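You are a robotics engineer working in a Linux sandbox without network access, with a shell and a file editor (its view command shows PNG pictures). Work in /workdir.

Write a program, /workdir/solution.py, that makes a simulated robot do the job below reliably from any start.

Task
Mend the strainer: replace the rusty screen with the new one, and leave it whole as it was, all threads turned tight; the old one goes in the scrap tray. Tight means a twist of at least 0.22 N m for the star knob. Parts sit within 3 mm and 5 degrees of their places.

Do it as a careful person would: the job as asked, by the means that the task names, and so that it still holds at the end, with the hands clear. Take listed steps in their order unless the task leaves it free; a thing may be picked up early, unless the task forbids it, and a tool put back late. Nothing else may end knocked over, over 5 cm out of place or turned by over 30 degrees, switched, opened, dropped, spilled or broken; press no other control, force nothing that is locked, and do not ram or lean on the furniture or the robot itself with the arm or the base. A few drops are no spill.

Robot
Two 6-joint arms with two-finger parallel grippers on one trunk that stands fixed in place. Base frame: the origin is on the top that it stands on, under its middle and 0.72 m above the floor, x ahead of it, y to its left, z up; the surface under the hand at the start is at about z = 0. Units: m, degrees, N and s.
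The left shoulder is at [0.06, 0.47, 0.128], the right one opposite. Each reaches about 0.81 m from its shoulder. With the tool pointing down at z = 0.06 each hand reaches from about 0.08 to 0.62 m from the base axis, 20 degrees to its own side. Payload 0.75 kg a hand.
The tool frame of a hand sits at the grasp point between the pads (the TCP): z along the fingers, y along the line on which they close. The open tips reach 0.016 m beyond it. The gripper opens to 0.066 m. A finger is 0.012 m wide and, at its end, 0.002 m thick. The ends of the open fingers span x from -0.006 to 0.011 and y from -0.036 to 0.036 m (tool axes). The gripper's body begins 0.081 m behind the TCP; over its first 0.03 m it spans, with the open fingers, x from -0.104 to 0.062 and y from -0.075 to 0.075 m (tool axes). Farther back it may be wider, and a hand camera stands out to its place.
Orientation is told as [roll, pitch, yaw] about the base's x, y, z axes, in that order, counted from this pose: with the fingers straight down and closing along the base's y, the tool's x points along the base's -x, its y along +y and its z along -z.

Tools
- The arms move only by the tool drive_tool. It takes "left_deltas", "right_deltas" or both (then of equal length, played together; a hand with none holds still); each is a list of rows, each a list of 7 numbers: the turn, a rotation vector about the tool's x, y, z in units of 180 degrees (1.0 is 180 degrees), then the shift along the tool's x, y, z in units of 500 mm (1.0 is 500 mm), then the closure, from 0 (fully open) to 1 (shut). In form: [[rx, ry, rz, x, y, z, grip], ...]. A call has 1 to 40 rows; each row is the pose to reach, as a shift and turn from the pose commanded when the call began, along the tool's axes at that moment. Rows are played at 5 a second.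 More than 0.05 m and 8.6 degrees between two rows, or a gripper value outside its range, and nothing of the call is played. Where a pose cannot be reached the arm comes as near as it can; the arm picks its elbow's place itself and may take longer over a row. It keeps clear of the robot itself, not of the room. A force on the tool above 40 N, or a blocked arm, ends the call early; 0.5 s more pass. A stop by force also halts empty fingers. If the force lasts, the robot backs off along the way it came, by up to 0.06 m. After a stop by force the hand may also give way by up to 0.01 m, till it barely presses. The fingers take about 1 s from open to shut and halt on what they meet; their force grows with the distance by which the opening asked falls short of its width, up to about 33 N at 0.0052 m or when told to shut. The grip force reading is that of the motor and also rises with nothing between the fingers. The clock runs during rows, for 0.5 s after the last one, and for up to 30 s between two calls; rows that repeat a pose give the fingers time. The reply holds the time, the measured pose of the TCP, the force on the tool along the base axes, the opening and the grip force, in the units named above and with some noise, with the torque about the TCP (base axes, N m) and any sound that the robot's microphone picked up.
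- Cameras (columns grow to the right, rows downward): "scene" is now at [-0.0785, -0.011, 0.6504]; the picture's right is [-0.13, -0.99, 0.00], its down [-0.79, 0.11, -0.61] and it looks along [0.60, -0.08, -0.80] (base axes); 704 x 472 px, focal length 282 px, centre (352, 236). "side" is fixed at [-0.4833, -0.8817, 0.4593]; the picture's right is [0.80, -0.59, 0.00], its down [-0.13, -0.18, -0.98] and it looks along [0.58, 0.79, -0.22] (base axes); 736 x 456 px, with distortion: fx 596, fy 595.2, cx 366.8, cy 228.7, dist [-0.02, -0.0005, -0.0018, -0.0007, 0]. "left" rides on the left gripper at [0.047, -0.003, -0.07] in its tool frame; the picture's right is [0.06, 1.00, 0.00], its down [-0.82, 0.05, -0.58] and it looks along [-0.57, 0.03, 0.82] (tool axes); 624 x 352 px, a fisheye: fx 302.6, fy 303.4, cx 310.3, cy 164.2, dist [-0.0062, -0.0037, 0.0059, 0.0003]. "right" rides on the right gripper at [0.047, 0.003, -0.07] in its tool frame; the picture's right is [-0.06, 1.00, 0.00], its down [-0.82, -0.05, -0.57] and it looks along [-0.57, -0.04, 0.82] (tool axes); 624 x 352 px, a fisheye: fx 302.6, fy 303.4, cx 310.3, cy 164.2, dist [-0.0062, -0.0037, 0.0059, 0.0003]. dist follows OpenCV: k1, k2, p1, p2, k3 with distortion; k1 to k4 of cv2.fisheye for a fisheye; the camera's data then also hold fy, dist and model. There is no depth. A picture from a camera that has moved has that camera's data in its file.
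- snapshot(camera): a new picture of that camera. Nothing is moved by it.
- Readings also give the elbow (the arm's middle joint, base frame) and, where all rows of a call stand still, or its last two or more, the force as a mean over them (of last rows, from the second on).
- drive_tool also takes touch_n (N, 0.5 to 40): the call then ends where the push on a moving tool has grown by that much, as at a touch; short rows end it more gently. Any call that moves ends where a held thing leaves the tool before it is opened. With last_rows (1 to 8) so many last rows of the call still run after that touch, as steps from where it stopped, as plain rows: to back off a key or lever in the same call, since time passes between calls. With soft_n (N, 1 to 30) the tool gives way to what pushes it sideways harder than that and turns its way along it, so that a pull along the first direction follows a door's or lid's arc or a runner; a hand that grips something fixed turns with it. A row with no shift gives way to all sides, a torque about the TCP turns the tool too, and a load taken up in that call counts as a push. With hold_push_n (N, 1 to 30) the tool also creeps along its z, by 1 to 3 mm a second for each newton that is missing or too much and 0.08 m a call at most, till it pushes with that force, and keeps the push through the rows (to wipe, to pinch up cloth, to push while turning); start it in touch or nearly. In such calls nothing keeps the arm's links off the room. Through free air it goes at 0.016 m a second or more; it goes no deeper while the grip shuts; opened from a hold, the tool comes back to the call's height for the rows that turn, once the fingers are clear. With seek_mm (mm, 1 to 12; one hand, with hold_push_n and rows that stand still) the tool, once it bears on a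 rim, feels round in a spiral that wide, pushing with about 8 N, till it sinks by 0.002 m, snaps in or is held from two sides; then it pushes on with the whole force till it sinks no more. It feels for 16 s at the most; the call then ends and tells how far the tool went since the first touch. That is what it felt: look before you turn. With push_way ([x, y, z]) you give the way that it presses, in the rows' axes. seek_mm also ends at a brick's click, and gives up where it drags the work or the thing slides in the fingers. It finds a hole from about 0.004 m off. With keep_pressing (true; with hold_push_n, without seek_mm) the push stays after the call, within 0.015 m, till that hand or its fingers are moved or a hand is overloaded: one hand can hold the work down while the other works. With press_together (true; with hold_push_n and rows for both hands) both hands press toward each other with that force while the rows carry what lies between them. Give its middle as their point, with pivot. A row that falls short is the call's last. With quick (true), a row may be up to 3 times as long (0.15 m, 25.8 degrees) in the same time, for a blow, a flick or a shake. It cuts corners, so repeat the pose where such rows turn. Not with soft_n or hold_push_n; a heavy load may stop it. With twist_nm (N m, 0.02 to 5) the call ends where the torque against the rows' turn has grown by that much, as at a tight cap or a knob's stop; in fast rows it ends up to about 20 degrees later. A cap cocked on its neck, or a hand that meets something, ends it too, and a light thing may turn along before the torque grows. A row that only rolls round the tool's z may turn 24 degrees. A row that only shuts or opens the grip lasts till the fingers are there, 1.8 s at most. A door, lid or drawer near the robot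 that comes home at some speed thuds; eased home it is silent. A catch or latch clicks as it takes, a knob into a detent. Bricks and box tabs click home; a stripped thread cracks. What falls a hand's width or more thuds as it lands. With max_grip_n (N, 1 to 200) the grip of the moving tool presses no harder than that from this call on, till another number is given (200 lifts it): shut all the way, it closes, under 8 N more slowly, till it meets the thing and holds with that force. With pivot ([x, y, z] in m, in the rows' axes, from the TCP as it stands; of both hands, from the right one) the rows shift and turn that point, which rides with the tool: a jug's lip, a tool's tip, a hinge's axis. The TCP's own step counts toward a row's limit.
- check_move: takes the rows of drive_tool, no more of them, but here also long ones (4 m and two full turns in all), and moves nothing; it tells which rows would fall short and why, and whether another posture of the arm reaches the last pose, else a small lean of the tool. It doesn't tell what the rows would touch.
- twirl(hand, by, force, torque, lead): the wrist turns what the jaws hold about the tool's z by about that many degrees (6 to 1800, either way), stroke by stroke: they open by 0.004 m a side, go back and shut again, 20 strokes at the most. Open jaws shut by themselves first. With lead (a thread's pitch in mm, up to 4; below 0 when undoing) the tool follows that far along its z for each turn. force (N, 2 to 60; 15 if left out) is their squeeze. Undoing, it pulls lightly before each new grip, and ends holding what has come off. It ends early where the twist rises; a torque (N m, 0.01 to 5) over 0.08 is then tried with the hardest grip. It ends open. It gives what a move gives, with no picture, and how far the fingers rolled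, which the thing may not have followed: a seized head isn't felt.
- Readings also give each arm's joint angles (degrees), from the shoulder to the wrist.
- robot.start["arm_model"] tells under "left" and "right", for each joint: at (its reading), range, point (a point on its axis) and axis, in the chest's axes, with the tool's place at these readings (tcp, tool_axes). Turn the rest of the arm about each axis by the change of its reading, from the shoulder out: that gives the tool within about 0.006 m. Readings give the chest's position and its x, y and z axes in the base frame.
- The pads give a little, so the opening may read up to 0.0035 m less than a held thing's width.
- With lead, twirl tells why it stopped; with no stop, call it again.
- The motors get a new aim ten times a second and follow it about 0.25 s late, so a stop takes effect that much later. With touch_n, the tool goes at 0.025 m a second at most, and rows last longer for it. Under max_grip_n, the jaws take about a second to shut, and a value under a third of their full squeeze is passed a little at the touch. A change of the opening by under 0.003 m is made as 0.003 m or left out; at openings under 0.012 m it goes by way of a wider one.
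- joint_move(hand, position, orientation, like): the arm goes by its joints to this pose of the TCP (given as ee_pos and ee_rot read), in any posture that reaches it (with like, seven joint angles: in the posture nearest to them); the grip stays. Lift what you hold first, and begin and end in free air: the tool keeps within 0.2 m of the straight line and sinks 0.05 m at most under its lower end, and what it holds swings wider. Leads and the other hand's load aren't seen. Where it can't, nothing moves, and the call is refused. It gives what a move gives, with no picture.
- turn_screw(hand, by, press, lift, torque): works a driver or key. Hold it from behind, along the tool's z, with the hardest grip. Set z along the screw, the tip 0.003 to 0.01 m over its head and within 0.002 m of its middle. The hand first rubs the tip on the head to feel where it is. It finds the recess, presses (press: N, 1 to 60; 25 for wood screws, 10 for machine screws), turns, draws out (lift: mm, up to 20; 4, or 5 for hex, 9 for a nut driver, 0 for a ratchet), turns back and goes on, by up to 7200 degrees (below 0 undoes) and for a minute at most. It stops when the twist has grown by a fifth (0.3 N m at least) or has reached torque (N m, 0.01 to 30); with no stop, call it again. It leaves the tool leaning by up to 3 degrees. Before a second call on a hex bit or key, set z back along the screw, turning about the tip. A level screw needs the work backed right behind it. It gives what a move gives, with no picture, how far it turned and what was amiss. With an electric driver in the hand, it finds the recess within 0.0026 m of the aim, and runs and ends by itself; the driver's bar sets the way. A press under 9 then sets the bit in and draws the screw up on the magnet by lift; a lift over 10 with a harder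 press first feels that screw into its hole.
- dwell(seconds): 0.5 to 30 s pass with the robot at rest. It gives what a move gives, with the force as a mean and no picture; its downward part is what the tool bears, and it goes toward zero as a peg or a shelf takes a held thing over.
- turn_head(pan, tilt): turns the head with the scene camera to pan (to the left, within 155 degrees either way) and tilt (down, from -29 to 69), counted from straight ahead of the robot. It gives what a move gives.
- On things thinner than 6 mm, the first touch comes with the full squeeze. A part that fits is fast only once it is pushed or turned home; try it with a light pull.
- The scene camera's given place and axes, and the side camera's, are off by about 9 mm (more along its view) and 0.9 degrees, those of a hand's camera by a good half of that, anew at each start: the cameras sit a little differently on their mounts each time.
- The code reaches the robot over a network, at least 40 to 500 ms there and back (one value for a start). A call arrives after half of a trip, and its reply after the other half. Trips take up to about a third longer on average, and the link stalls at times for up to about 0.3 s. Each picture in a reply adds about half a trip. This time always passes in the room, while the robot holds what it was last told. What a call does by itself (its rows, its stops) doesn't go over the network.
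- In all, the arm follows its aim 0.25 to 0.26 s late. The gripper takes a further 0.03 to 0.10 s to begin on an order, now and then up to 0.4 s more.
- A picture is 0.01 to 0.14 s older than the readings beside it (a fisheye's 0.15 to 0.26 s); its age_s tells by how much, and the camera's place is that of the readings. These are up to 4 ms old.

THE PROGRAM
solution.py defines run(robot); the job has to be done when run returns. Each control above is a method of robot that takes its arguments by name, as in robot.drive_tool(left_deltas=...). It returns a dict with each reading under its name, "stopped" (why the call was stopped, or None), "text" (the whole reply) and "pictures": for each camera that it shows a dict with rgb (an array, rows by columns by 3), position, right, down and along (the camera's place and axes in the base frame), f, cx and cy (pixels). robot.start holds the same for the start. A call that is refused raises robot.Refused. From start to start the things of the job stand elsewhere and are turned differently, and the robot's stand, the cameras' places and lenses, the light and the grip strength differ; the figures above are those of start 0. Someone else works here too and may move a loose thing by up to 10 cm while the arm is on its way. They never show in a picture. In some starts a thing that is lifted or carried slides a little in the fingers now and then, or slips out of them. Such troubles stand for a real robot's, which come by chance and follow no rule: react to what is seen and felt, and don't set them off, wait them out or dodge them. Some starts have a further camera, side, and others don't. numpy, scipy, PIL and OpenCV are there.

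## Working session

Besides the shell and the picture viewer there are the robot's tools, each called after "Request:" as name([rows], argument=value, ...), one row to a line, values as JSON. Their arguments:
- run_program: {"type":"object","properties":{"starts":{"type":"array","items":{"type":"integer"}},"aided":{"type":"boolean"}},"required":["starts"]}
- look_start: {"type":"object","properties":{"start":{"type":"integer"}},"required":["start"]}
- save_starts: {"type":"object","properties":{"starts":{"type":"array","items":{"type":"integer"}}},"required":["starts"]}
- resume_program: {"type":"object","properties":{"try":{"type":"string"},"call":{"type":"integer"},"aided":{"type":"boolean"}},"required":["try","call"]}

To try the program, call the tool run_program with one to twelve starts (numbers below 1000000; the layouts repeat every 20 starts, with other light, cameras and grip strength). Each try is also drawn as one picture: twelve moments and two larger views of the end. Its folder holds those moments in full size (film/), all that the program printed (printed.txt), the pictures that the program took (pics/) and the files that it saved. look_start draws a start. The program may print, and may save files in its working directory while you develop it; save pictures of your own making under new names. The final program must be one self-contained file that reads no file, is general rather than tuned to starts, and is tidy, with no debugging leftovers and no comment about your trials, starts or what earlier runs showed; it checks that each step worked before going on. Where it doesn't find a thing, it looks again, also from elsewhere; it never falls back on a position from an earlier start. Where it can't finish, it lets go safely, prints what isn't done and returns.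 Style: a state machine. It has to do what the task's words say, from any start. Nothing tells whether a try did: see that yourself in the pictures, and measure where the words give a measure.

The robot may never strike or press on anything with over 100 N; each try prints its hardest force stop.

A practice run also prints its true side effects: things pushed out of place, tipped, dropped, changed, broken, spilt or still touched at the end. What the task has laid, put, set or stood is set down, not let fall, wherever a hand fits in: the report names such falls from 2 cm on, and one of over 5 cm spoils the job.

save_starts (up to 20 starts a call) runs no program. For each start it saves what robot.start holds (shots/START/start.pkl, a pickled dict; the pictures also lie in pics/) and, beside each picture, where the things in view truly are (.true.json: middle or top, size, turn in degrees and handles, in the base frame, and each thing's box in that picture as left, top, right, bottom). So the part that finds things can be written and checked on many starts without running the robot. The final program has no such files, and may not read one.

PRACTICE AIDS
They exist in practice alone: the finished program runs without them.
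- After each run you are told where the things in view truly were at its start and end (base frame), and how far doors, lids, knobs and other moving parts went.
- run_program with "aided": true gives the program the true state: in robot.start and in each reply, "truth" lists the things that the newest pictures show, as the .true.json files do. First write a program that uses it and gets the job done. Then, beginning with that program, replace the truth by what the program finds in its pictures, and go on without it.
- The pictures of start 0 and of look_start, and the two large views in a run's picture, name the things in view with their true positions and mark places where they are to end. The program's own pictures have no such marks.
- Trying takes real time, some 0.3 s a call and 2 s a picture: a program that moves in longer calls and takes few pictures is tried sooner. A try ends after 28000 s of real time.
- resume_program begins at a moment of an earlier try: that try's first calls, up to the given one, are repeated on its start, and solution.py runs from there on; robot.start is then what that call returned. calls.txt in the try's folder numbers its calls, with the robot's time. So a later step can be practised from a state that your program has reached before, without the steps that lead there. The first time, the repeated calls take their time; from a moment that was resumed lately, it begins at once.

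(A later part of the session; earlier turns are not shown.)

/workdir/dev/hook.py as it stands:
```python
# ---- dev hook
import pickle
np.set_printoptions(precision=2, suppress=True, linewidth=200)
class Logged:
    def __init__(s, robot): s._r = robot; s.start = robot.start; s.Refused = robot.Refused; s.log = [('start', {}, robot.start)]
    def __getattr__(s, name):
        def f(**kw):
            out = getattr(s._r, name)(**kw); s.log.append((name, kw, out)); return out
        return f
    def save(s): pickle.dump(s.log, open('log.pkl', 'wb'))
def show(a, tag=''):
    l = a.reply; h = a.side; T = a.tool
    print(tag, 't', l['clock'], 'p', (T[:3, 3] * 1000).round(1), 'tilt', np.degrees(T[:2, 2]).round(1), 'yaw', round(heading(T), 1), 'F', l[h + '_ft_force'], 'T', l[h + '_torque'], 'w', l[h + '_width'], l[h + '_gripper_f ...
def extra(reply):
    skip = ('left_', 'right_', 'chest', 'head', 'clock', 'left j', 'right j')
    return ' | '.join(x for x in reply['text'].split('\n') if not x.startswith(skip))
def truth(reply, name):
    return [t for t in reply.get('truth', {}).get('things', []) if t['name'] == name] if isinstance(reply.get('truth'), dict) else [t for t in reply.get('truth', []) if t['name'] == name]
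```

Request:
run_program(starts=[2], aided=true)

```text
start 2: the program ran to its end; ended at 39 s after 27 calls; force stops 0; side effects: none; picture: runs/007_start2/film.png
truly, at the start (base frame, m): new screen middle [0.237, 0.174, 0.034], turned 94.0 degrees; strainer cover middle [0.1, 0.1, 0.075], turned -90.0 degrees; clamp bar middle [0.1, 0.1, 0.1], turned -90.0 degrees; star knob middle [0.1, 0.156, 0.118], turned -90.0 degrees; star knob middle [0.1, 0.044, 0.118], turned -90.0 degrees; scrap tray top [0.19, -0.125, 0.004], turned -90.0 degrees; leaflet middle [0.415, 0.122, 0.133], turned -78.0 degrees; burner cap middle [0.06, -0.26, 0.009], turned -102.0 degrees
truly, at the end (base frame, m): new screen middle [0.237, 0.174, 0.034], turned 94.0 degrees; strainer cover middle [0.1, 0.1, 0.075], turned -90.0 degrees; clamp bar middle [0.1, 0.1, 0.1], turned -90.0 degrees; star knob middle [0.1, 0.156, 0.118], turned -90.0 degrees; star knob middle [0.1, 0.044, 0.118], turned -90.0 degrees; scrap tray top [0.19, -0.125, 0.004], turned -90.0 degrees; leaflet middle [0.415, 0.122, 0.133], turned -78.0 degrees; scrap tray middle [0.19, -0.125, 0.015], turned -90.0 degrees; burner cap middle [0.06, -0.26, 0.009], turned -102.0 degrees
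dw [199.8  98.  217.2] [69.28  7.45 82.73  0.24 90.03  8.93] [0.9, -2.9, 0.0] [-0.09, -0.07, 0.0]
dw [199.8  98.  217.2] [69.28  7.45 82.73  0.24 90.03  8.93] [0.2, -2.8, 0.4] [-0.04, -0.06, 0.03]
dw [199.8  98.1 217.3] [69.27  7.43 82.73  0.24 90.04  8.93] [0.4, -2.2, 0.1] [-0.02, -0.07, -0.01]
dw [199.8  98.2 217.3] [69.27  7.41 82.76  0.24 90.03  8.92] [0.1, -2.1, 0.6] [-0.03, -0.04, 0.0]
z1 [199.7  98.2 217.3] [69.28  7.4  82.77  0.24 90.03  8.93] [0.9, -2.7, 1.0] [-0.04, -0.07, 0.0]
z1 [199.7  98.2 217.3] [69.28  7.4  82.77  0.24 90.03  8.93] [0.1, -2.6, -1.0] [-0.01, -0.04, 0.05]
z1 [199.7  98.3 217.4] [69.28  7.39 82.77  0.24 90.04  8.93] [1.0, -2.9, 0.9] [0.0, -0.06, 0.05]
z1 [199.7  98.3 217.4] [69.28  7.39 82.77  0.24 90.04  8.93] [1.8, -2.3, -0.8] [-0.05, -0.03, -0.01]
z1 [199.7  98.4 217.4] [69.27  7.37 82.8   0.24 90.04  8.92] [0.4, -3.0, 0.9] [-0.02, -0.05, -0.01]
z1 [199.7  98.4 217.4] [69.27  7.37 82.8   0.24 90.04  8.92] [0.4, -2.1, -0.1] [-0.05, -0.01, 0.04]
z8 [199.6  98.4 217.4] [69.28  7.36 82.81  0.24 90.04  8.94] [1.3, -2.1, 0.6] [-0.05, -0.03, 0.01]
z8 [199.6  98.5 217.5] [69.28  7.34 82.81  0.24 90.05  8.93] [0.6, -2.4, 0.6] [-0.05, -0.05, -0.02]
z8 [199.6  98.6 217.6] [69.22  7.31 82.83  0.34 90.04  8.88] [1.1, -1.9, 0.5] [0.01, -0.04, 0.0]
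z8 [199.5  98.7 217.6] [69.23  7.29 82.86  0.34 90.03  8.89] [-0.2, -2.1, 0.3] [0.01, -0.06, -0.01]
dw [199.5  98.7 217.7] [69.23  7.29 82.85  0.34 90.05  8.89] [0.7, -1.6, -0.2] [0.0, -0.03, 0.0]
dw [199.5  98.7 217.7] [69.23  7.29 82.85  0.34 90.05  8.89] [0.8, -2.0, -0.3] [0.05, -0.05, 0.01]
dw [199.5  98.8 217.8] [69.23  7.27 82.85  0.34 90.07  8.88] [1.1, -1.6, 0.0] [-0.03, -0.02, 0.05]
pm [196.7 105.1 213.3] [69.32  6.49 84.74  0.27 89.78  8.97] [4.5, -11.4, 4.0] [0.24, 0.06, -0.02]
pm [198.9 100.1 222.4] [69.25  6.5  82.98  0.33 89.99  8.9 ] [-4.0, 9.8, -4.7] [-0.18, -0.1, 0.06]
pm [196.8 105.3 212.3] [69.3   6.46 84.97  0.26 89.58  8.95] [4.5, -11.5, 3.4] [0.21, 0.06, 0.05]
pm [198.9 100.9 221.3] [69.2   6.42 83.3   0.34 89.86  8.75] [-4.4, 7.6, -4.9] [-0.18, -0.07, 0.02]
pm [196.7 106.  213.4] [69.28  6.32 84.94  0.26 89.74  8.83] [3.7, -10.7, 4.3] [0.22, 0.04, 0.0]
pm [198.9 101.3 221.6] [69.18  6.35 83.34  0.34 89.89  8.73] [-4.2, 9.5, -4.4] [-0.18, -0.07, 0.01]
pm [196.9 106.7 213.6] [69.21  6.21 85.05  0.26 89.75  8.76] [4.5, -10.2, 3.9] [0.25, 0.05, -0.02]
pm [199.  101.6 222.7] [69.16  6.23 83.28  0.33 89.97  8.71] [-3.9, 8.8, -5.6] [-0.2, -0.09, -0.02]
```

```bash
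cd /workdir && ls -la . src dev runs && wc -l src/* && cat mk.sh
```

```text
.:
total 76
drwxr-xr-x  9 agent agent  4096 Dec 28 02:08 .
drwxr-xr-x 22 root  root   4096 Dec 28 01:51 ..
drwxr-xr-x  2 agent agent  4096 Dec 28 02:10 dev
-rwxr-xr-x  1 agent agent   273 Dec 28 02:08 mk.sh
drwxr-xr-x  2 agent agent  4096 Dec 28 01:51 pics
drwxr-xr-x  9 agent agent  4096 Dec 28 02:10 runs
drwxr-xr-x 22 agent agent  4096 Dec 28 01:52 shots
-rw-r--r--  1 agent agent 31267 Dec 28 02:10 solution.py
drwxr-xr-x  2 agent agent  4096 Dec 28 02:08 src
drwxr-xr-x  3 agent agent  4096 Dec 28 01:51 start0
drwxr-xr-x  2 agent agent  4096 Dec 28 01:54 view

dev:
total 168
drwxr-xr-x 2 agent agent  4096 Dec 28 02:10 .
drwxr-xr-x 9 agent agent  4096 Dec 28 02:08 ..
-rw-r--r-- 1 agent agent  2091 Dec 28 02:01 ba.py
-rw-r--r-- 1 agent agent  7512 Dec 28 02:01 ba8.pkl
-rw-r--r-- 1 agent agent  7570 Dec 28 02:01 ba8b.pkl
-rw-r--r-- 1 agent agent  1764 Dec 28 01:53 base.py
-rw-r--r-- 1 agent agent   797 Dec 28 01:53 e1.py
-rw-r--r-- 1 agent agent   793 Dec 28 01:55 e2.py
-rw-r--r-- 1 agent agent  1252 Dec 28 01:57 e3.py
-rw-r--r-- 1 agent agent  1301 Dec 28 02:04 e4.py
-rw-r--r-- 1 agent agent  1425 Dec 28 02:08 e5.py
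-rw-r--r-- 1 agent agent   629 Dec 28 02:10 e6.py
-rw-r--r-- 1 agent agent  1965 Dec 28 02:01 geo.py
-rw-r--r-- 1 agent agent  1153 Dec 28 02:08 hook.py
-rw-r--r-- 1 agent agent  1525 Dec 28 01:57 kin.py
-rw-r--r-- 1 agent agent 30638 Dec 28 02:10 lib.py
-rw-r--r-- 1 agent agent  7230 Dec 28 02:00 model.py
-rw-r--r-- 1 agent agent  1004 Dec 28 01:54 mont.py
-rw-r--r-- 1 agent agent  5242 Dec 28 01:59 poses8.pkl
-rw-r--r-- 1 agent agent   428 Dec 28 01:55 t1.py
-rw-r--r-- 1 agent agent  3745 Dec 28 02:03 t10.py
-rw-r--r-- 1 agent agent   713 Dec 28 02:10 t11.py
-rw-r--r-- 1 agent agent   875 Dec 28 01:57 t2.py
-rw-r--r-- 1 agent agent  2752 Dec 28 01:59 t3.py
-rw-r--r-- 1 agent agent   427 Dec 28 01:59 t4.py
-rw-r--r-- 1 agent agent   442 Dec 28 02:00 t5.py
-rw-r--r-- 1 agent agent   852 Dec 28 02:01 t6.py
-rw-r--r-- 1 agent agent   647 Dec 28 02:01 t7.py
-rw-r--r-- 1 agent agent  1389 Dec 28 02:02 t8.py
-rw-r--r-- 1 agent agent   413 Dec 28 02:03 t9.py
-rw-r--r-- 1 agent agent  2281 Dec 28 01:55 vis.py

runs:
total 36
drwxr-xr-x 9 agent agent 4096 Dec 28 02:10 .
drwxr-xr-x 9 agent agent 4096 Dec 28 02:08 ..
drwxr-xr-x 4 agent agent 4096 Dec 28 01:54 002_start7
drwxr-xr-x 4 agent agent 4096 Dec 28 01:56 003_start7
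drwxr-xr-x 4 agent agent 4096 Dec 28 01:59 004_start8
drwxr-xr-x 4 agent agent 4096 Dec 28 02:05 005_start15
drwxr-xr-x 4 agent agent 4096 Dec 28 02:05 005_start7
drwxr-xr-x 4 agent agent 4096 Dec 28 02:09 006_start2
drwxr-xr-x 4 agent agent 4096 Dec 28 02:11 007_start2

src:
total 48
drwxr-xr-x 2 agent agent  4096 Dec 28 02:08 .
drwxr-xr-x 9 agent agent  4096 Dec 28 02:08 ..
-rw-r--r-- 1 agent agent  2245 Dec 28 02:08 a_geometry.py
-rw-r--r-- 1 agent agent  4537 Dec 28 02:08 b_solids.py
-rw-r--r-- 1 agent agent  1957 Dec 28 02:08 c_parts.py
-rw-r--r-- 1 agent agent 11469 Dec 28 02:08 d_vision.py
-rw-r--r-- 1 agent agent  9277 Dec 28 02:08 e_arm.py
   82 src/a_geometry.py
  108 src/b_solids.py
   38 src/c_parts.py
  212 src/d_vision.py
  202 src/e_arm.py
  642 total
#!/bin/bash
# usage: mk.sh [experiment.py]
cd /workdir
if [ -n "$1" ]; then cat src/[a-z]_*.py dev/hook.py $1 > solution.py; else cat src/[a-z]_*.py > solution.py; fi
cat src/[a-z]_*.py dev/hook.py > dev/lib.py
python3 -c "import ast;ast.parse(open('solution.py').read())"
```

```bash
cd /workdir && cat src/a_geometry.py src/b_solids.py src/c_parts.py
```

```text
import cv2
import numpy as np
from numpy.linalg import inv, norm
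from scipy.spatial.transform import Rotation

# ---------------------------------------------------------------- poses

MM = 0.001
EYE = np.eye(4)
POINTING_DOWN = np.diag([-1.0, 1.0, -1.0])


def pose(rotation, position):
    matrix = np.eye(4)
    matrix[:3, :3], matrix[:3, 3] = rotation, position
    return matrix


def shift(x=0.0, y=0.0, z=0.0):
    return pose(np.eye(3), [x, y, z])


def turn(axis, degrees):
    return pose(Rotation.from_euler(axis, degrees, degrees=True).as_matrix(), np.zeros(3))


def from_vector(vector):
    """The pose of a rotation vector followed by a position."""
    return pose(Rotation.from_rotvec(vector[:3]).as_matrix(), vector[3:])


def to_vector(matrix):
    return np.r_[Rotation.from_matrix(matrix[:3, :3]).as_rotvec(), matrix[:3, 3]]


def from_axes(axes, position):
    u, _, vt = np.linalg.svd(np.array(axes, float).T)
    return pose(u @ vt, position)


def apply(matrix, points):
    return np.asarray(points) @ matrix[:3, :3].T + matrix[:3, 3]


def above(position, yaw):
    """A tool pose with the fingers straight down."""
    return shift(*position) @ turn("z", yaw) @ pose(POINTING_DOWN, np.zeros(3))


def raised(matrix, height):
    return shift(z=height) @ matrix


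def heading(matrix):
    """The yaw of a part or a tool in degrees, read from its y axis."""
    return np.degrees(np.arctan2(-matrix[0, 1], matrix[1, 1]))


def lean(matrix):
    """The angle in degrees between a pose's z axis and straight up."""
    return np.degrees(np.arccos(np.clip(matrix[2, 2], -1, 1)))


def wrap(angle, period=360.0):
    return (angle + period / 2) % period - period / 2


def between(start, end, share):
    swing = Rotation.from_matrix(start[:3, :3].T @ end[:3, :3]).as_rotvec()
    return pose(start[:3, :3] @ Rotation.from_rotvec(swing * share).as_matrix(),
                start[:3, 3] + share * (end[:3, 3] - start[:3, 3]))


def sigmas(degrees, millimetres):
    return np.r_[np.radians(np.broadcast_to(degrees, 3)), np.broadcast_to(millimetres, 3) * MM]


def jacobian(function, size):
    base = function(np.zeros(size))
    return base, np.stack([(function(step) - base) / 1e-6 for step in 1e-6 * np.eye(size)], -1)


# ---------------------------------------------------------------- solids

# How a surface looks. No edge next to a VAGUE surface is used.
GREY, BLUE, WARM, DARK, VAGUE = range(5)


def line(start, end, count):
    """Points along a segment, and its direction at each."""
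    start, end = np.asarray(start, float), np.asarray(end, float)
    share = (np.arange(count)[:, None] + 0.5) / count
    return start + share * (end - start), np.tile((end - start) / norm(end - start), (count, 1))


def joined(pieces):
    return tuple(np.concatenate(column) for column in zip(*pieces))


class Prism:
    """A convex outline (anticlockwise, mm) drawn out along z."""

    def __init__(self, outline, low, high, look, place=EYE, density=4):
        self.look, self.place = look, place
        corners, low, high = np.asarray(outline) * MM, low * MM, high * MM
        following = np.roll(corners, -1, 0)
        outward = (following - corners)[:, ::-1] * [1, -1]
        self.normals = np.vstack([np.c_[outward, np.zeros(len(corners))], [0, 0, 1], [0, 0, -1]])
        self.offsets = np.r_[(outward * corners).sum(1), high, -low]
        self.samples = joined([piece for a, b in zip(corners, following) for piece in (
            line([*a, low], [*b, low], density), line([*a, high], [*b, high], density),
            line([*a, low], [*a, high], max(1, density // 3)))])

    def edges(self, eye):
        return self.samples

    def hit(self, eye, rays):
        slope = rays @ self.normals.T
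        reach = (self.offsets - self.normals @ eye) / np.where(slope == 0, 1e-15, slope)
        near, far = np.where(slope < 0, reach, 0).max(1), np.where(slope >= 0, reach, np.inf).min(1)
        return np.where(near < far, near, np.inf)


class Tube:
    """A cylinder along z (mm), hollow where it has a bore."""

    def __init__(self, radius, low, high, look, place=EYE, bore=0.0, density=32):
        self.radius, self.low, self.high, self.bore = radius * MM, low * MM, high * MM, bore * MM
        self.look, self.place, self.density = look, place, density
        angle = (np.arange(density) + 0.5) * 2 * np.pi / density
        circle = np.c_[np.cos(angle), np.sin(angle), 0 * angle]
        self.rims = [(circle * r + [0, 0, z], np.cross([0, 0, 1], circle))
                     for r in (self.radius, self.bore) if r for z in (self.low, self.high)]

    def edges(self, eye):
        spread = np.arccos(self.radius / max(self.radius, norm(eye[:2])))
        flanks = [self.radius * np.array([np.cos(angle), np.sin(angle)])
                  for angle in np.arctan2(eye[1], eye[0]) + np.array([-spread, spread])]
        return joined(self.rims + [line([*xy, self.low], [*xy, self.high], max(2, self.density // 4))
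                                   for xy in flanks])

    def hit(self, eye, rays):
        a, b = (rays[:, :2] ** 2).sum(1) + 1e-15, rays[:, :2] @ eye[:2]

        def span(radius):
            root = np.sqrt(np.maximum(b * b - a * (eye[:2] @ eye[:2] - radius ** 2), 0))
            return (-b - root) / a, (-b + root) / a

        rise = np.where(rays[:, 2] == 0, 1e-15, rays[:, 2])
        low, high = (self.low - eye[2]) / rise, (self.high - eye[2]) / rise
        enter, leave = span(self.radius)
        near = np.maximum(np.maximum(np.minimum(low, high), enter), 0)
        far = np.minimum(np.maximum(low, high), leave)
        if self.bore:
            enter, leave = span(self.bore)
            near = np.where((near > enter) & (near < leave), leave, near)
        return np.where(near < far, near, np.inf)


def rectangle(x, y, y_low=None):
    y_low = -y if y_low is None else y_low
    return [(-x, y_low), (x, y_low), (x, y), (-x, y)]


def hexagon(radius):
    return [(radius * np.cos(angle), radius * np.sin(angle)) for angle in np.arange(6) * np.pi / 3]


def placed(solids, where=EYE):
    return [(solid, where @ solid.place) for solid in solids]


def cast(scene, eye, rays):
    """The distance to, and the look of, what each ray meets first."""
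    depth, look = np.full(len(rays), np.inf), np.full(len(rays), GREY)
    for solid, where in scene:
        reach = solid.hit((eye - where[:3, 3]) @ where[:3, :3], rays @ where[:3, :3])
        look[reach < depth] = solid.look
        depth = np.minimum(depth, reach)
    return depth, look


def edge_samples(scene, eye):
    pieces = []
    for solid, where in scene:
        points, directions = solid.edges((eye - where[:3, 3]) @ where[:3, :3])
        pieces.append((apply(where, points), directions @ where[:3, :3].T))
    return joined(pieces)


# ---------------------------------------------------------------- the strainer and its parts

STUD_Y = 0.056


def strainer_body():
    solids = [Prism(rectangle(44.2, 58.9), 0.5, 10.3, BLUE, density=20), Tube(25, 10, 45, BLUE, density=4),
              Tube(39.7, 44.7, 62.4, BLUE, bore=34, density=72), Tube(35, 44.7, 55, BLUE, density=4),
              Tube(34.5, 55, 62.5, VAGUE, density=4)]
    for side in (turn("z", 0), turn("z", 180)):
        pipe = side @ shift(z=0.0302) @ turn("x", -90)
        solids += [Prism(hexagon(7.15), 10.3, 13.9, GREY, side @ shift(x, 0.048), 2) for x in (-0.0338, 0.0338)]
        solids += [Tube(18.15, 20, 62, BLUE, pipe), Tube(13.5, 62, 112, GREY, pipe),
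                   Prism(hexagon(20.85), 85.15, 104.6, WARM, pipe, 6),
                   Prism(rectangle(10.9, 67, 36), 43, 54.8, BLUE, side, 6),
                   Tube(8.5, 54.8, 93, VAGUE, side @ shift(y=STUD_Y), density=4),
                   Tube(4.5, 93, 124, VAGUE, side @ shift(y=STUD_Y), density=4)]
    return solids


BODY = strainer_body()
COVER = [Tube(33.5, 0, 10.5, VAGUE, density=4), Tube(22.5, 10, 37, VAGUE, density=4)]
BAR = [Prism(rectangle(13, 72.5), -0.5, 14.5, VAGUE, density=1)]
KNOB = [Tube(6.28, 10, 23, WARM, density=20), Tube(12, 0, 22.8, GREY, density=4), Tube(19, 0, 22.5, VAGUE, density=4)]


def finger_edges(width):
    """Points on the fingers' outline in the tool frame, with directions that keep the finger on one side."""
    pieces = []
    for side in (-1, 1):
        near, far, root, corner, back = (np.array([x, side * (width / 2 / MM + y), z]) * MM for x, y, z in (
            (4.87, 0, 16), (-1.19, 0, 16), (-15.51, 3.92, -25), (8.68, 2.08, 16), (13.99, 13.2, -10)))
        for a, b, count in ((back, corner, 16), (near, far, 8), (far, root, 24)):
            points, directions = line(a + (b - a) / 10, b - (b - a) / 10, count)
            pieces.append((points, directions * side))
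    return joined(pieces)
```

```bash
cd /workdir && cat src/d_vision.py
```

```text
# ---------------------------------------------------------------- pictures

HUE_OF_LOOK = np.array([0.0, 0.3, -0.45, 0.0, 0.0])


class View:
    """A picture with its lens and its camera's pose."""

    def __init__(self, picture, camera):
        self.camera, self.rgb = camera, picture["rgb"]
        self.focal = np.array([picture["f"], picture.get("fy", picture["f"])])
        self.centre = np.array([picture["cx"], picture["cy"]])
        self.fisheye = np.r_[picture["dist"][::-1], 1] if picture.get("model") == "fisheye" else None
        self.blocked = np.zeros(self.rgb.shape[:2], np.uint8)
        image = cv2.GaussianBlur(self.rgb.astype(np.float32), (0, 0), 0.6) + 3
        lit = image[::4, ::4].reshape(-1, 3)
        lit = lit[(lit[:, 1] >= np.percentile(lit[:, 1], 45)) & (lit[:, 2] >= 0.85 * lit[:, 0])]
        self.image = image / np.median(lit / lit[:, 1:2], axis=0).astype(np.float32)

    def project(self, points, camera=None):
        camera = self.camera if camera is None else camera
        local = (np.asarray(points) - camera[:3, 3]) @ camera[:3, :3]
        if self.fisheye is None:
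            return self.centre + self.focal * local[..., :2] / np.maximum(local[..., 2:], 1e-3)
        radius = norm(local[..., :2], axis=-1, keepdims=True) + 1e-12
        angle = np.arctan2(radius, local[..., 2:])
        return self.centre + self.focal * local[..., :2] / radius * angle * np.polyval(self.fisheye, angle ** 2)

    def rays(self, pixels):
        flat = (np.asarray(pixels, float) - self.centre) / self.focal
        radius = norm(flat, axis=-1, keepdims=True) + 1e-12
        angle = np.arctan(radius)
        if self.fisheye is not None:
            for _ in range(5):
                angle = radius / np.polyval(self.fisheye, angle ** 2)
        return np.concatenate([flat / radius * np.sin(angle), np.cos(angle)], -1) @ self.camera[:3, :3].T

    def at_height(self, pixels, height):
        rays, eye = self.rays(pixels), self.camera[:3, 3]
        return eye + rays * (height - eye[2]) / np.minimum(rays[..., 2:], -1e-3)

    def shows(self, pixels, margin=4):
        rows, columns = self.blocked.shape
        inside = ((pixels > margin) & (pixels < np.array([columns, rows]) - 1 - margin)).all(-1)
        index = np.where(inside[..., None], pixels, 0).round().astype(int)
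        return inside & (self.blocked[index[..., 1], index[..., 0]] == 0)

    def sample(self, pixels):
        pixels = pixels.astype(np.float32)
        return cv2.remap(self.image, pixels[..., 0], pixels[..., 1], cv2.INTER_LINEAR,
                         borderMode=cv2.BORDER_REPLICATE)

    def block_fingers(self, tool, width):
        for side in (-1, 1):
            for hull in ([(-1.5, 0, 16.3), (9, 0, 16.3), (9, 2.3, 16.3), (-27, 7, -58), (16, 18, -18), (16, 0, -18)],
                         [(-27, 7, -58), (16, 0, -18), (24, 0, -45), (28, 45, -30), (-20, 80, -60), (18, 45, -15)]):
                corners = np.array([(x, side * (width / 2 / MM + y), z) for x, y, z in hull]) * MM
                dense = np.vstack([line(a, b, 8)[0] for i, a in enumerate(corners) for b in corners[:i]] + [corners])
                pixels = self.project(apply(tool, dense)).round().astype(np.int32)
                cv2.fillConvexPoly(self.blocked, cv2.convexHull(pixels), 1)
        self.blocked = cv2.dilate(self.blocked, np.ones((7, 7), np.uint8))

    def normals(self, points, directions):
        pixels = self.project(points)
        along = self.project(points + 1e-4 * directions) - pixels
        return pixels, along[:, ::-1] * [-1, 1] / (norm(along, axis=1, keepdims=True) + 1e-12)

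    def outline(self, target, scene):
        """The target's edge points that can be seen between two different looks."""
        eye, scene = self.camera[:3, 3], target + scene
        points, directions = edge_samples(target, eye)
        keep = np.flatnonzero(self.shows(self.project(points)))
        distance = norm(points[keep] - eye, axis=1)
        keep = keep[cast(scene, eye, (points[keep] - eye) / distance[:, None])[0] > distance - MM]
        points = points[keep]
        pixels, normals = self.normals(points, directions[keep])
        probes = pixels + np.array([-2, -0.15, 0.15, 2])[:, None, None] * normals
        a, b, c, d = cast(scene, eye, self.rays(probes.reshape(-1, 2)))[1].reshape(4, -1)
        keep = (a == b) & (c == d) & (b != c) & (b != VAGUE) & (c != VAGUE)
        return points[keep], pixels[keep], normals[keep], b[keep], c[keep]

    def find_edges(self, pixels, normals, before, after, reach):
        """How far along each normal the look turns from before to after, and where it does at all."""
        side = 4
        steps, rows = np.arange(-reach - 2, reach + 2.01, 0.5), np.arange(len(pixels))
        colour = self.sample(pixels[:, None] + steps[:, None] * normals[:, None])
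        light, hue = colour[..., 0] + colour[..., 2], hue_of(colour)
        first, second = HUE_OF_LOOK[before][:, None], HUE_OF_LOOK[after][:, None]
        by_hue, brighter = first != second, np.where(before == DARK, 1, -1)[:, None]
        signal = np.where(by_hue, (hue - first) / np.where(by_hue, second - first, 1), np.log(light) * brighter)
        low, high = signal[:, :-2 * side], signal[:, 2 * side:]
        misfit = (0.7 * np.maximum(0, low - 0.3) + 0.7 * np.maximum(0, 0.6 - high)
                  + np.maximum(0, -0.4 - low) * (first == 0) + np.maximum(0, high - 1.4) * (second == 0))
        score = np.where(by_hue, np.minimum(high, 1.2) - np.maximum(low, -0.2) - misfit, np.minimum(high - low, 1))
        steep = np.minimum(signal[:, side + 1:1 - side] - signal[:, side - 1:-1 - side], 0.6)
        best = np.argmax(score + 0.5 * steep - 0.25 * np.abs(steps[side:-side]) / reach, axis=1)
        window = rows[:, None], best[:, None] + np.arange(2 * side + 1)
        hue, light = hue[window], light[window]
        ends = light[:, [0, -1]]
        half_hue = (hue[:, [0, -1]] * ends).sum(1, keepdims=True) / ends.sum(1, keepdims=True)
        level = np.where(by_hue, (hue - half_hue) * np.sign(second - first),
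                         (light - ends.mean(1, keepdims=True)) * brighter)
        crossing = (level[:, :-1] <= 0) & (level[:, 1:] > 0)
        at = np.argmax(crossing * (10 - np.abs(np.arange(2 * side) - side + 0.5)), axis=1)
        found = crossing[rows, at] & (score[rows, best] > np.where(by_hue[:, 0], 0.3, 0.15))
        share = level[rows, at] / np.where(found, level[rows, at] - level[rows, at + 1], 1)
        return steps[best + at] + 0.5 * share, found


def hue_of(colour):
    """Blue against warm, whatever the shading."""
    return (colour[..., 2] - colour[..., 0]) / (colour[..., 2] + colour[..., 0])


class Fit:
    """A pose fitted to edges: what the edges tell of it, and how many of them agree."""

    def __init__(self, where, information=None, agreeing=0, expected=0):
        self.where, self.information = where, np.zeros((6, 6)) if information is None else information
        self.agreeing, self.share = agreeing, agreeing / max(expected, 1)


def fit_pose(start, edges_at, moved, spread, reaches, prior=None):
    """Fit a pose to a picture's edges.

    edges_at(pose) gives the view and its outline; moved(view, pose, points, step) gives the pixels
    to which a small step of the pose takes the outline's points. The prior holds with that spread.
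    """
    where, prior, result = start, start if prior is None else prior, Fit(start)
    stiffness = np.diag(1 / spread ** 2)
    for reach in reaches:
        view, (points, pixels, normals, before, after) = edges_at(where)
        if len(points) < 6:
            return Fit(where)
        offsets, found = view.find_edges(pixels, normals, before, after, reach)
        _, slopes = jacobian(lambda step: (moved(view, where, points, step) * normals).sum(1), 6)
        step, scale = np.zeros(6), reach / 2
        for _ in range(3):
            weights = found / (1 + ((offsets - slopes @ step) / scale) ** 2) / max(0.5, reach / 4) ** 2
            information = slopes.T @ (slopes * weights[:, None])
            step = np.linalg.solve(information + stiffness,
                                   slopes.T @ (weights * offsets) + stiffness @ to_vector(inv(where) @ prior))
            scale = max(0.4, scale * 0.6)
        where = where @ from_vector(step)
        result = Fit(where, information, int((found & (np.abs(offsets - slopes @ step) < 0.8)).sum()), len(points))
    return result


def camera_moved(view, camera, points, step):
    return view.project(points, camera @ from_vector(step))


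def part_moved(view, where, points, step):
    return view.project(apply(where @ from_vector(step) @ inv(where), points))


def fit_camera(view, target, scene, spread, reaches, prior=None):
    def edges_at(camera):
        view.camera = camera
        return view, view.outline(target, scene)

    fit = fit_pose(view.camera, edges_at, camera_moved, spread, reaches, prior)
    view.camera = fit.where
    return fit


def fit_part(view, solids, start, scene, spread, reaches, prior=None):
    return fit_pose(start, lambda where: (view, view.outline(placed(solids, where), scene)),
                    part_moved, spread, reaches, prior)


def fit_mount(view, width, told):
    """The hand camera's pose in the tool frame, from the outline of the fingers."""
    points, directions = finger_edges(width)

    def edges_at(mount):
        view.camera = mount
        return view, (points, *view.normals(points, directions),
                      np.full(len(points), DARK), np.full(len(points), GREY))

    guesses = np.stack(np.meshgrid(*(np.arange(-r, r + 0.1, s) for r, s in ((11, 1), (11, 1), (22, 2)))), -1)
    guesses = guesses.reshape(-1, 3) * MM
    _, (_, _, normals, _, _) = edges_at(told)
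    pixels = view.project(points[::2] - (guesses @ told[:3, :3].T)[:, None])
    inside, outside = (np.log(view.sample(pixels + s * normals[::2])[..., 1]) for s in (-2.5, 2.5))
    start = told @ shift(*guesses[np.argmax(np.clip(outside - inside, -0.2, 0.5).mean(1))])
    return fit_pose(start, edges_at, camera_moved, sigmas(0.5, 6), (6, 4, 3, 2, 2), told)


def hue_match(view, scene, search):
    """The shift in pixels at which the scene's blue and warm surfaces best match the picture, and how well."""
    rows, columns = view.blocked.shape
    grid = np.stack(np.meshgrid(np.arange(1.5, columns - 2, 4), np.arange(1.5, rows - 2, 4)), -1)
    look = cast(scene, view.camera[:3, 3], view.rays(grid.reshape(-1, 2)))[1].reshape(grid.shape[:2])
    model = np.sign(HUE_OF_LOOK[look]).astype(np.float32)
    hue = hue_of(view.image)
    seen = (np.clip((hue - 0.12) / 0.1, 0, 1) - np.clip((-hue - 0.2) / 0.15, 0, 1)) * (view.blocked == 0)
    seen = cv2.resize(seen.astype(np.float32), model.shape[::-1], interpolation=cv2.INTER_AREA)
    pad = search // 4
    score = cv2.matchTemplate(cv2.copyMakeBorder(seen, pad, pad, pad, pad, cv2.BORDER_CONSTANT), model, cv2.TM_CCORR)
    _, best, _, at = cv2.minMaxLoc(score)
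    return 4.0 * (np.array(at) - pad), best / max(1.0, np.abs(model).sum())


def aim_roughly(view, scene, landmark, search):
    """Turn a view's camera so that the scene falls roughly where the picture has it."""
    pixel = view.project(landmark)
    expected, seen = view.rays(pixel), view.rays(pixel + hue_match(view, scene, search)[0])
    view.camera = pose(Rotation.from_rotvec(np.cross(seen, expected)).as_matrix() @ view.camera[:3, :3],
                       view.camera[:3, 3])
```

```bash
cd /workdir && cat src/e_arm.py dev/hook.py dev/e5.py dev/e6.py
```

```text
# ---------------------------------------------------------------- the arms

OPEN_WIDTH = 0.066
JOINTS = [0, 1, 3, 4, 5, 6]
DEAD_BAND = np.radians([0.1, 0.7, 0.4, 0.12, 0.22, 0.1])


class Trouble(Exception):
    """A step has not worked."""


def camera_pose(picture):
    return from_axes([picture["right"], picture["down"], picture["along"]], picture["position"])


class Chain:
    """The kinematics of one arm, as its readings tell them."""

    def __init__(self, start, side):
        model, chest = start["arm_model"][side], from_axes(start["chest axes"], start["chest position"])
        self.zero, self.limits = (np.radians(np.array(model[key])[JOINTS]) for key in ("at", "range"))
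        axes = np.array(model["axis"])[JOINTS] @ chest[:3, :3].T
        self.axes, self.pivots = axes / norm(axes, axis=1, keepdims=True), apply(chest, model["point"])[JOINTS]
        self.home = chest @ from_axes(model["tool_axes"], model["tcp"])

    def forward(self, joints):
        """The tool's pose, and the place and axis of each joint."""
        where, pivots, axes = EYE, np.zeros((6, 3)), np.zeros((6, 3))
        for i, rotation in enumerate(Rotation.from_rotvec(self.axes * (joints - self.zero)[:, None]).as_matrix()):
            pivots[i], axes[i] = apply(where, self.pivots[i]), where[:3, :3] @ self.axes[i]
            where = where @ pose(rotation, self.pivots[i] - rotation @ self.pivots[i])
        return where @ self.home, pivots, axes

    def inverse(self, target, joints):
        """The joints that reach a pose, starting from the given ones, or None."""
        for _ in range(30):
            where, pivots, axes = self.forward(joints)
            error = np.r_[target[:3, 3] - where[:3, 3],
                          Rotation.from_matrix(target[:3, :3] @ where[:3, :3].T).as_rotvec()]
            if np.abs(error).max() < 1e-5:
                return joints
            slopes = np.vstack([np.cross(axes, where[:3, 3] - pivots).T, axes.T])
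            step = np.linalg.solve(slopes.T @ slopes + 1e-6 * np.eye(6), slopes.T @ error)
            joints = joints + step * min(1.0, 0.4 / np.abs(step).max())
        return None


class Arm:
    """One arm, moved in the strainer's frame.

    Its true pose differs from its readings by joint offsets, the place of its base and the mount of its
    camera. These are fitted to every picture that it takes of the strainer.
    """

    SPREAD = np.r_[np.radians([1, 1, 1.5, 3, 3, 3]), sigmas([0.2, 0.2, 2], [15, 15, 4]), sigmas(0.5, 6)]

    def __init__(self, robot, side, base):
        self.robot, self.side, self.chain = robot, side, Chain(robot.start, side)
        self.base_guess, self.errors, self.nudge, self.sightings = base, np.zeros(18), EYE, []
        self.closure, self.mount_fit = 0.0, None
        self.read(robot.start)
        self.told_mount = inv(self.read_pose) @ camera_pose(robot.start["pictures"][side])

    def read(self, reply):
        self.reply, self.width = reply, reply[f"{self.side}_width"]
        rotation = Rotation.from_euler("xyz", reply[f"{self.side}_ee_rot"], degrees=True).as_matrix()
        self.read_pose = pose(rotation @ POINTING_DOWN, reply[f"{self.side}_ee_pos"])
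        self.joints = np.radians(np.array(reply[f"{self.side}_joint angles"])[JOINTS])
        self.take_pose(self.read_pose)
        return reply

    def take_pose(self, read_pose):
        joints = self.chain.inverse(read_pose, self.joints)
        self.joints = self.joints if joints is None else joints

    # -- calibration

    def base(self, errors):
        return self.base_guess @ from_vector(errors[6:12])

    def model_tool(self, joints, errors):
        return self.base(errors) @ self.chain.forward(joints + errors[:6])[0]

    def model_mount(self, errors):
        return self.told_mount @ from_vector(errors[12:])

    @property
    def tool(self):
        return self.nudge @ self.model_tool(self.joints, self.errors)

    @property
    def mount(self):
        return self.model_mount(self.errors)

    def joints_for(self, target, seed):
        joints = self.chain.inverse(inv(self.nudge @ self.base(self.errors)) @ target, seed + self.errors[:6])
        return None if joints is None else joints - self.errors[:6]

    def calibrate(self):
        def whitener(fit, noise):
            covariance = inv(fit.information + 1e-3 * np.eye(6)) * 4 + np.diag(noise ** 2)
            return np.linalg.cholesky(inv(covariance)).T

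        seen = [(joints, inv(fit.where), whitener(fit, sigmas(0.05, 0.25))) for joints, fit in self.sightings[-24:]]
        mounted = whitener(self.mount_fit, sigmas(0.02, 0.05))

        def misfit(step):
            errors = self.errors + step
            mount = self.model_mount(errors)
            return np.concatenate([errors / self.SPREAD, mounted @ to_vector(inv(self.mount_fit.where) @ mount)] + [
                white @ to_vector(back @ self.model_tool(joints, errors) @ mount) for joints, back, white in seen])

        for _ in range(3 if len(seen) < 4 else 1):
            residuals, slopes = jacobian(misfit, 18)
            self.errors = self.errors - np.linalg.lstsq(slopes, residuals, rcond=None)[0]

    def look(self):
        picture = self.robot.snapshot(camera=self.side)["pictures"][self.side]
        self.take_pose(camera_pose(picture) @ inv(self.told_mount))
        if self.mount_fit is None:
            fit = fit_mount(View(picture, EYE), self.width, self.told_mount)
            if fit.share < 0.6:
                raise Trouble("the fingers are not clear in the hand's picture")
            self.mount_fit = fit
            self.calibrate()
        view = View(picture, self.tool @ self.mount)
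        view.block_fingers(self.tool, self.width)
        return view

    def sight(self, view, target, scene):
        """Correct the arm's pose by the strainer in a view. False where too little of it is seen."""
        expected = view.camera
        if len(self.sightings) < 2:
            aim_roughly(view, target + scene, [0, 0, 0.04], 64)
            fit = fit_camera(view, target, scene, sigmas(4, 15), (16, 12, 12, 8, 8, 6, 4, 3, 2, 2), expected)
        else:
            fit = fit_camera(view, target, scene, sigmas(1, 3), (8, 5, 3, 2, 2))
        if fit.agreeing < 30 or fit.share < 0.6:
            view.camera = expected
            return False
        self.sightings.append((self.joints, fit))
        self.calibrate()
        modelled = self.model_tool(self.joints, self.errors) @ self.mount
        stiffness = np.diag(1 / sigmas(0.15, 0.6) ** 2)
        step = np.linalg.solve(fit.information + stiffness, fit.information @ to_vector(inv(modelled) @ fit.where))
        view.camera = modelled @ from_vector(step)
        self.nudge = view.camera @ inv(modelled)
        return True

    # -- motion

    def plan(self, targets, stride=0.03, swing=7.0):
        """The joints along straight lines through the targets."""
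        path, here = [self.joints], self.tool
        for target in targets:
            change = to_vector(inv(here) @ target)
            count = int(np.ceil(max(norm(change[3:]) / stride, np.degrees(norm(change[:3])) / swing, 1e-6)))
            for i in range(1, count + 1):
                joints = self.joints_for(between(here, target, i / count), path[-1])
                if joints is None or (np.abs(joints - self.chain.limits.mean(1)) > np.ptp(self.chain.limits, axis=1) / 2).any():
                    raise Trouble(f"the {self.side} arm cannot reach")
                path.append(joints)
            here = target
        return path[1:]

    def play(self, path, **options):
        """Run through joint positions, leading each joint by its friction and easing that off at the end."""
        back, rows, previous, lead = inv(self.chain.forward(self.joints)[0]), [], self.joints, np.zeros(6)
        for joints in path:
            lead = np.clip(lead + (joints - previous) / np.radians(0.06), -1, 1)
            rows.append(joints + lead * DEAD_BAND)
            previous = joints
        rows += [rows[-1]] * 3 + [previous]
        return self.drive([back @ self.chain.forward(joints)[0] for joints in rows], **options)

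    def drive(self, steps, **options):
        rows = [[*map(float, to_vector(step) / np.repeat([np.pi, 0.5], 3)), self.closure] for step in steps]
        return self.read(self.robot.drive_tool(**{f"{self.side}_deltas": rows}, **options))

    def move(self, *targets, stride=0.03, swing=7.0):
        path = self.plan(targets, stride, swing)
        for i in range(0, len(path), 22):
            if self.play(path[i:i + 22])["stopped"]:
                raise Trouble(f"the {self.side} arm was stopped: {self.reply['stopped']}")

    def off(self, target):
        return self.tool[:3, 3] - target[:3, 3]

    def settle(self, target, within=0.0005):
        """Move to a pose in free air and correct until the tool rests on it."""
        for _ in range(7):
            self.move(target)
            off = self.off(target)
            if norm(off * [1, 1, 0.5]) < within and norm(to_vector(inv(target) @ self.tool)[:3]) < 0.012:
                break
        return norm(off[:2])

    def set_opening(self, width, **options):
        self.closure = float(np.clip(1 - width / OPEN_WIDTH, 0, 1))
        return self.drive([EYE] * 3, **options)


# ---- dev hook
import pickle
np.set_printoptions(precision=2, suppress=True, linewidth=200)
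class Logged:
    def __init__(s, robot): s._r = robot; s.start = robot.start; s.Refused = robot.Refused; s.log = [('start', {}, robot.start)]
    def __getattr__(s, name):
        def f(**kw):
            out = getattr(s._r, name)(**kw); s.log.append((name, kw, out)); return out
        return f
    def save(s): pickle.dump(s.log, open('log.pkl', 'wb'))
def show(a, tag=''):
    l = a.reply; h = a.side; T = a.tool
    print(tag, 't', l['clock'], 'p', (T[:3, 3] * 1000).round(1), 'tilt', np.degrees(T[:2, 2]).round(1), 'yaw', round(heading(T), 1), 'F', l[h + '_ft_force'], 'T', l[h + '_torque'], 'w', l[h + '_width'], l[h + '_gripper_force'], l['stopped'] or '')
def extra(reply):
    skip = ('left_', 'right_', 'chest', 'head', 'clock', 'left j', 'right j')
    return ' | '.join(x for x in reply['text'].split('\n') if not x.startswith(skip))
def truth(reply, name):
    return [t for t in reply.get('truth', {}).get('things', []) if t['name'] == name] if isinstance(reply.get('truth'), dict) else [t for t in reply.get('truth', []) if t['name'] == name]
def run(robot):
    robot = Logged(robot)
    try:
        c = truth(robot.start, 'strainer cover')[0]['centre']
        a = Arm(robot, 'left', shift(-c[0] + 0.005, -c[1] - 0.005))
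        knobs = [k for y in (-STUD_Y, STUD_Y) for k in placed(KNOB, shift(0, y, 0.107))]
        rest = placed(COVER, shift(z=0.056)) + placed(BAR, shift(z=0.093))
        for p, yaw in (((-0.03, 0.0, 0.22), 0), ((0, 0.08, 0.2), -90), ((0.03, 0, 0.19), -150), ((-0.02, -0.03, 0.18), -30), ((0, 0.056, 0.165), -60), ((0, -0.056, 0.165), -120)):
            a.move(above(p, yaw)); show(a, 'moved')
            v = a.look(); before = a.tool
            ok = a.sight(v, placed(BODY) + knobs, rest)
            print(ok, a.sightings[-1][1].agreeing, round(a.sightings[-1][1].share, 2), 'corr', to_vector(inv(before) @ a.tool) * np.repeat([57.3, 1000], 3), 'nudge', (a.tool - a.model_tool(a.joints, a.errors))[:3, 3] * 1000)
            for i in range(4):
                a.move(above(p, yaw)); print('   ', a.off(above(p, yaw)) * 1000, np.degrees(to_vector(inv(above(p, yaw)) @ a.tool)[:3]))
            for dz in (-0.006, -0.012):
                T = raised(above(p, yaw), dz); a.move(T, stride=0.003); print('   down', a.off(T) * 1000, np.degrees(to_vector(inv(T) @ a.tool)[:3]))
        print(a.mount_fit.share, np.degrees(a.errors[:9]), a.errors[9:12] * 1000, np.degrees(a.errors[12:15]), a.errors[15:] * 1000)
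    finally:
        robot.save()
def run(robot):
    robot = Logged(robot)
    try:
        a = Arm(robot, 'left', EYE)
        T = above((0.2, 0.1, 0.22), -60)
        a.move(T); a.move(T)
        def sh(tag): print(tag, (a.read_pose[:3,3]*1000).round(1), np.degrees(a.joints), a.reply['left_ft_force'], a.reply['left_torque'])
        for i in range(4): a.read(robot.dwell(seconds=0.5)); sh('dw')
        for n in (1, 1, 1, 1, 1, 1, 8, 8, 8, 8): a.drive([EYE] * n); sh(f'z{n}')
        for i in range(3): a.read(robot.dwell(seconds=0.5)); sh('dw')
        for i in range(8): a.drive([shift(x=0.01 * (-1) ** i)] * 4); sh('pm')
    finally:
        robot.save()
```

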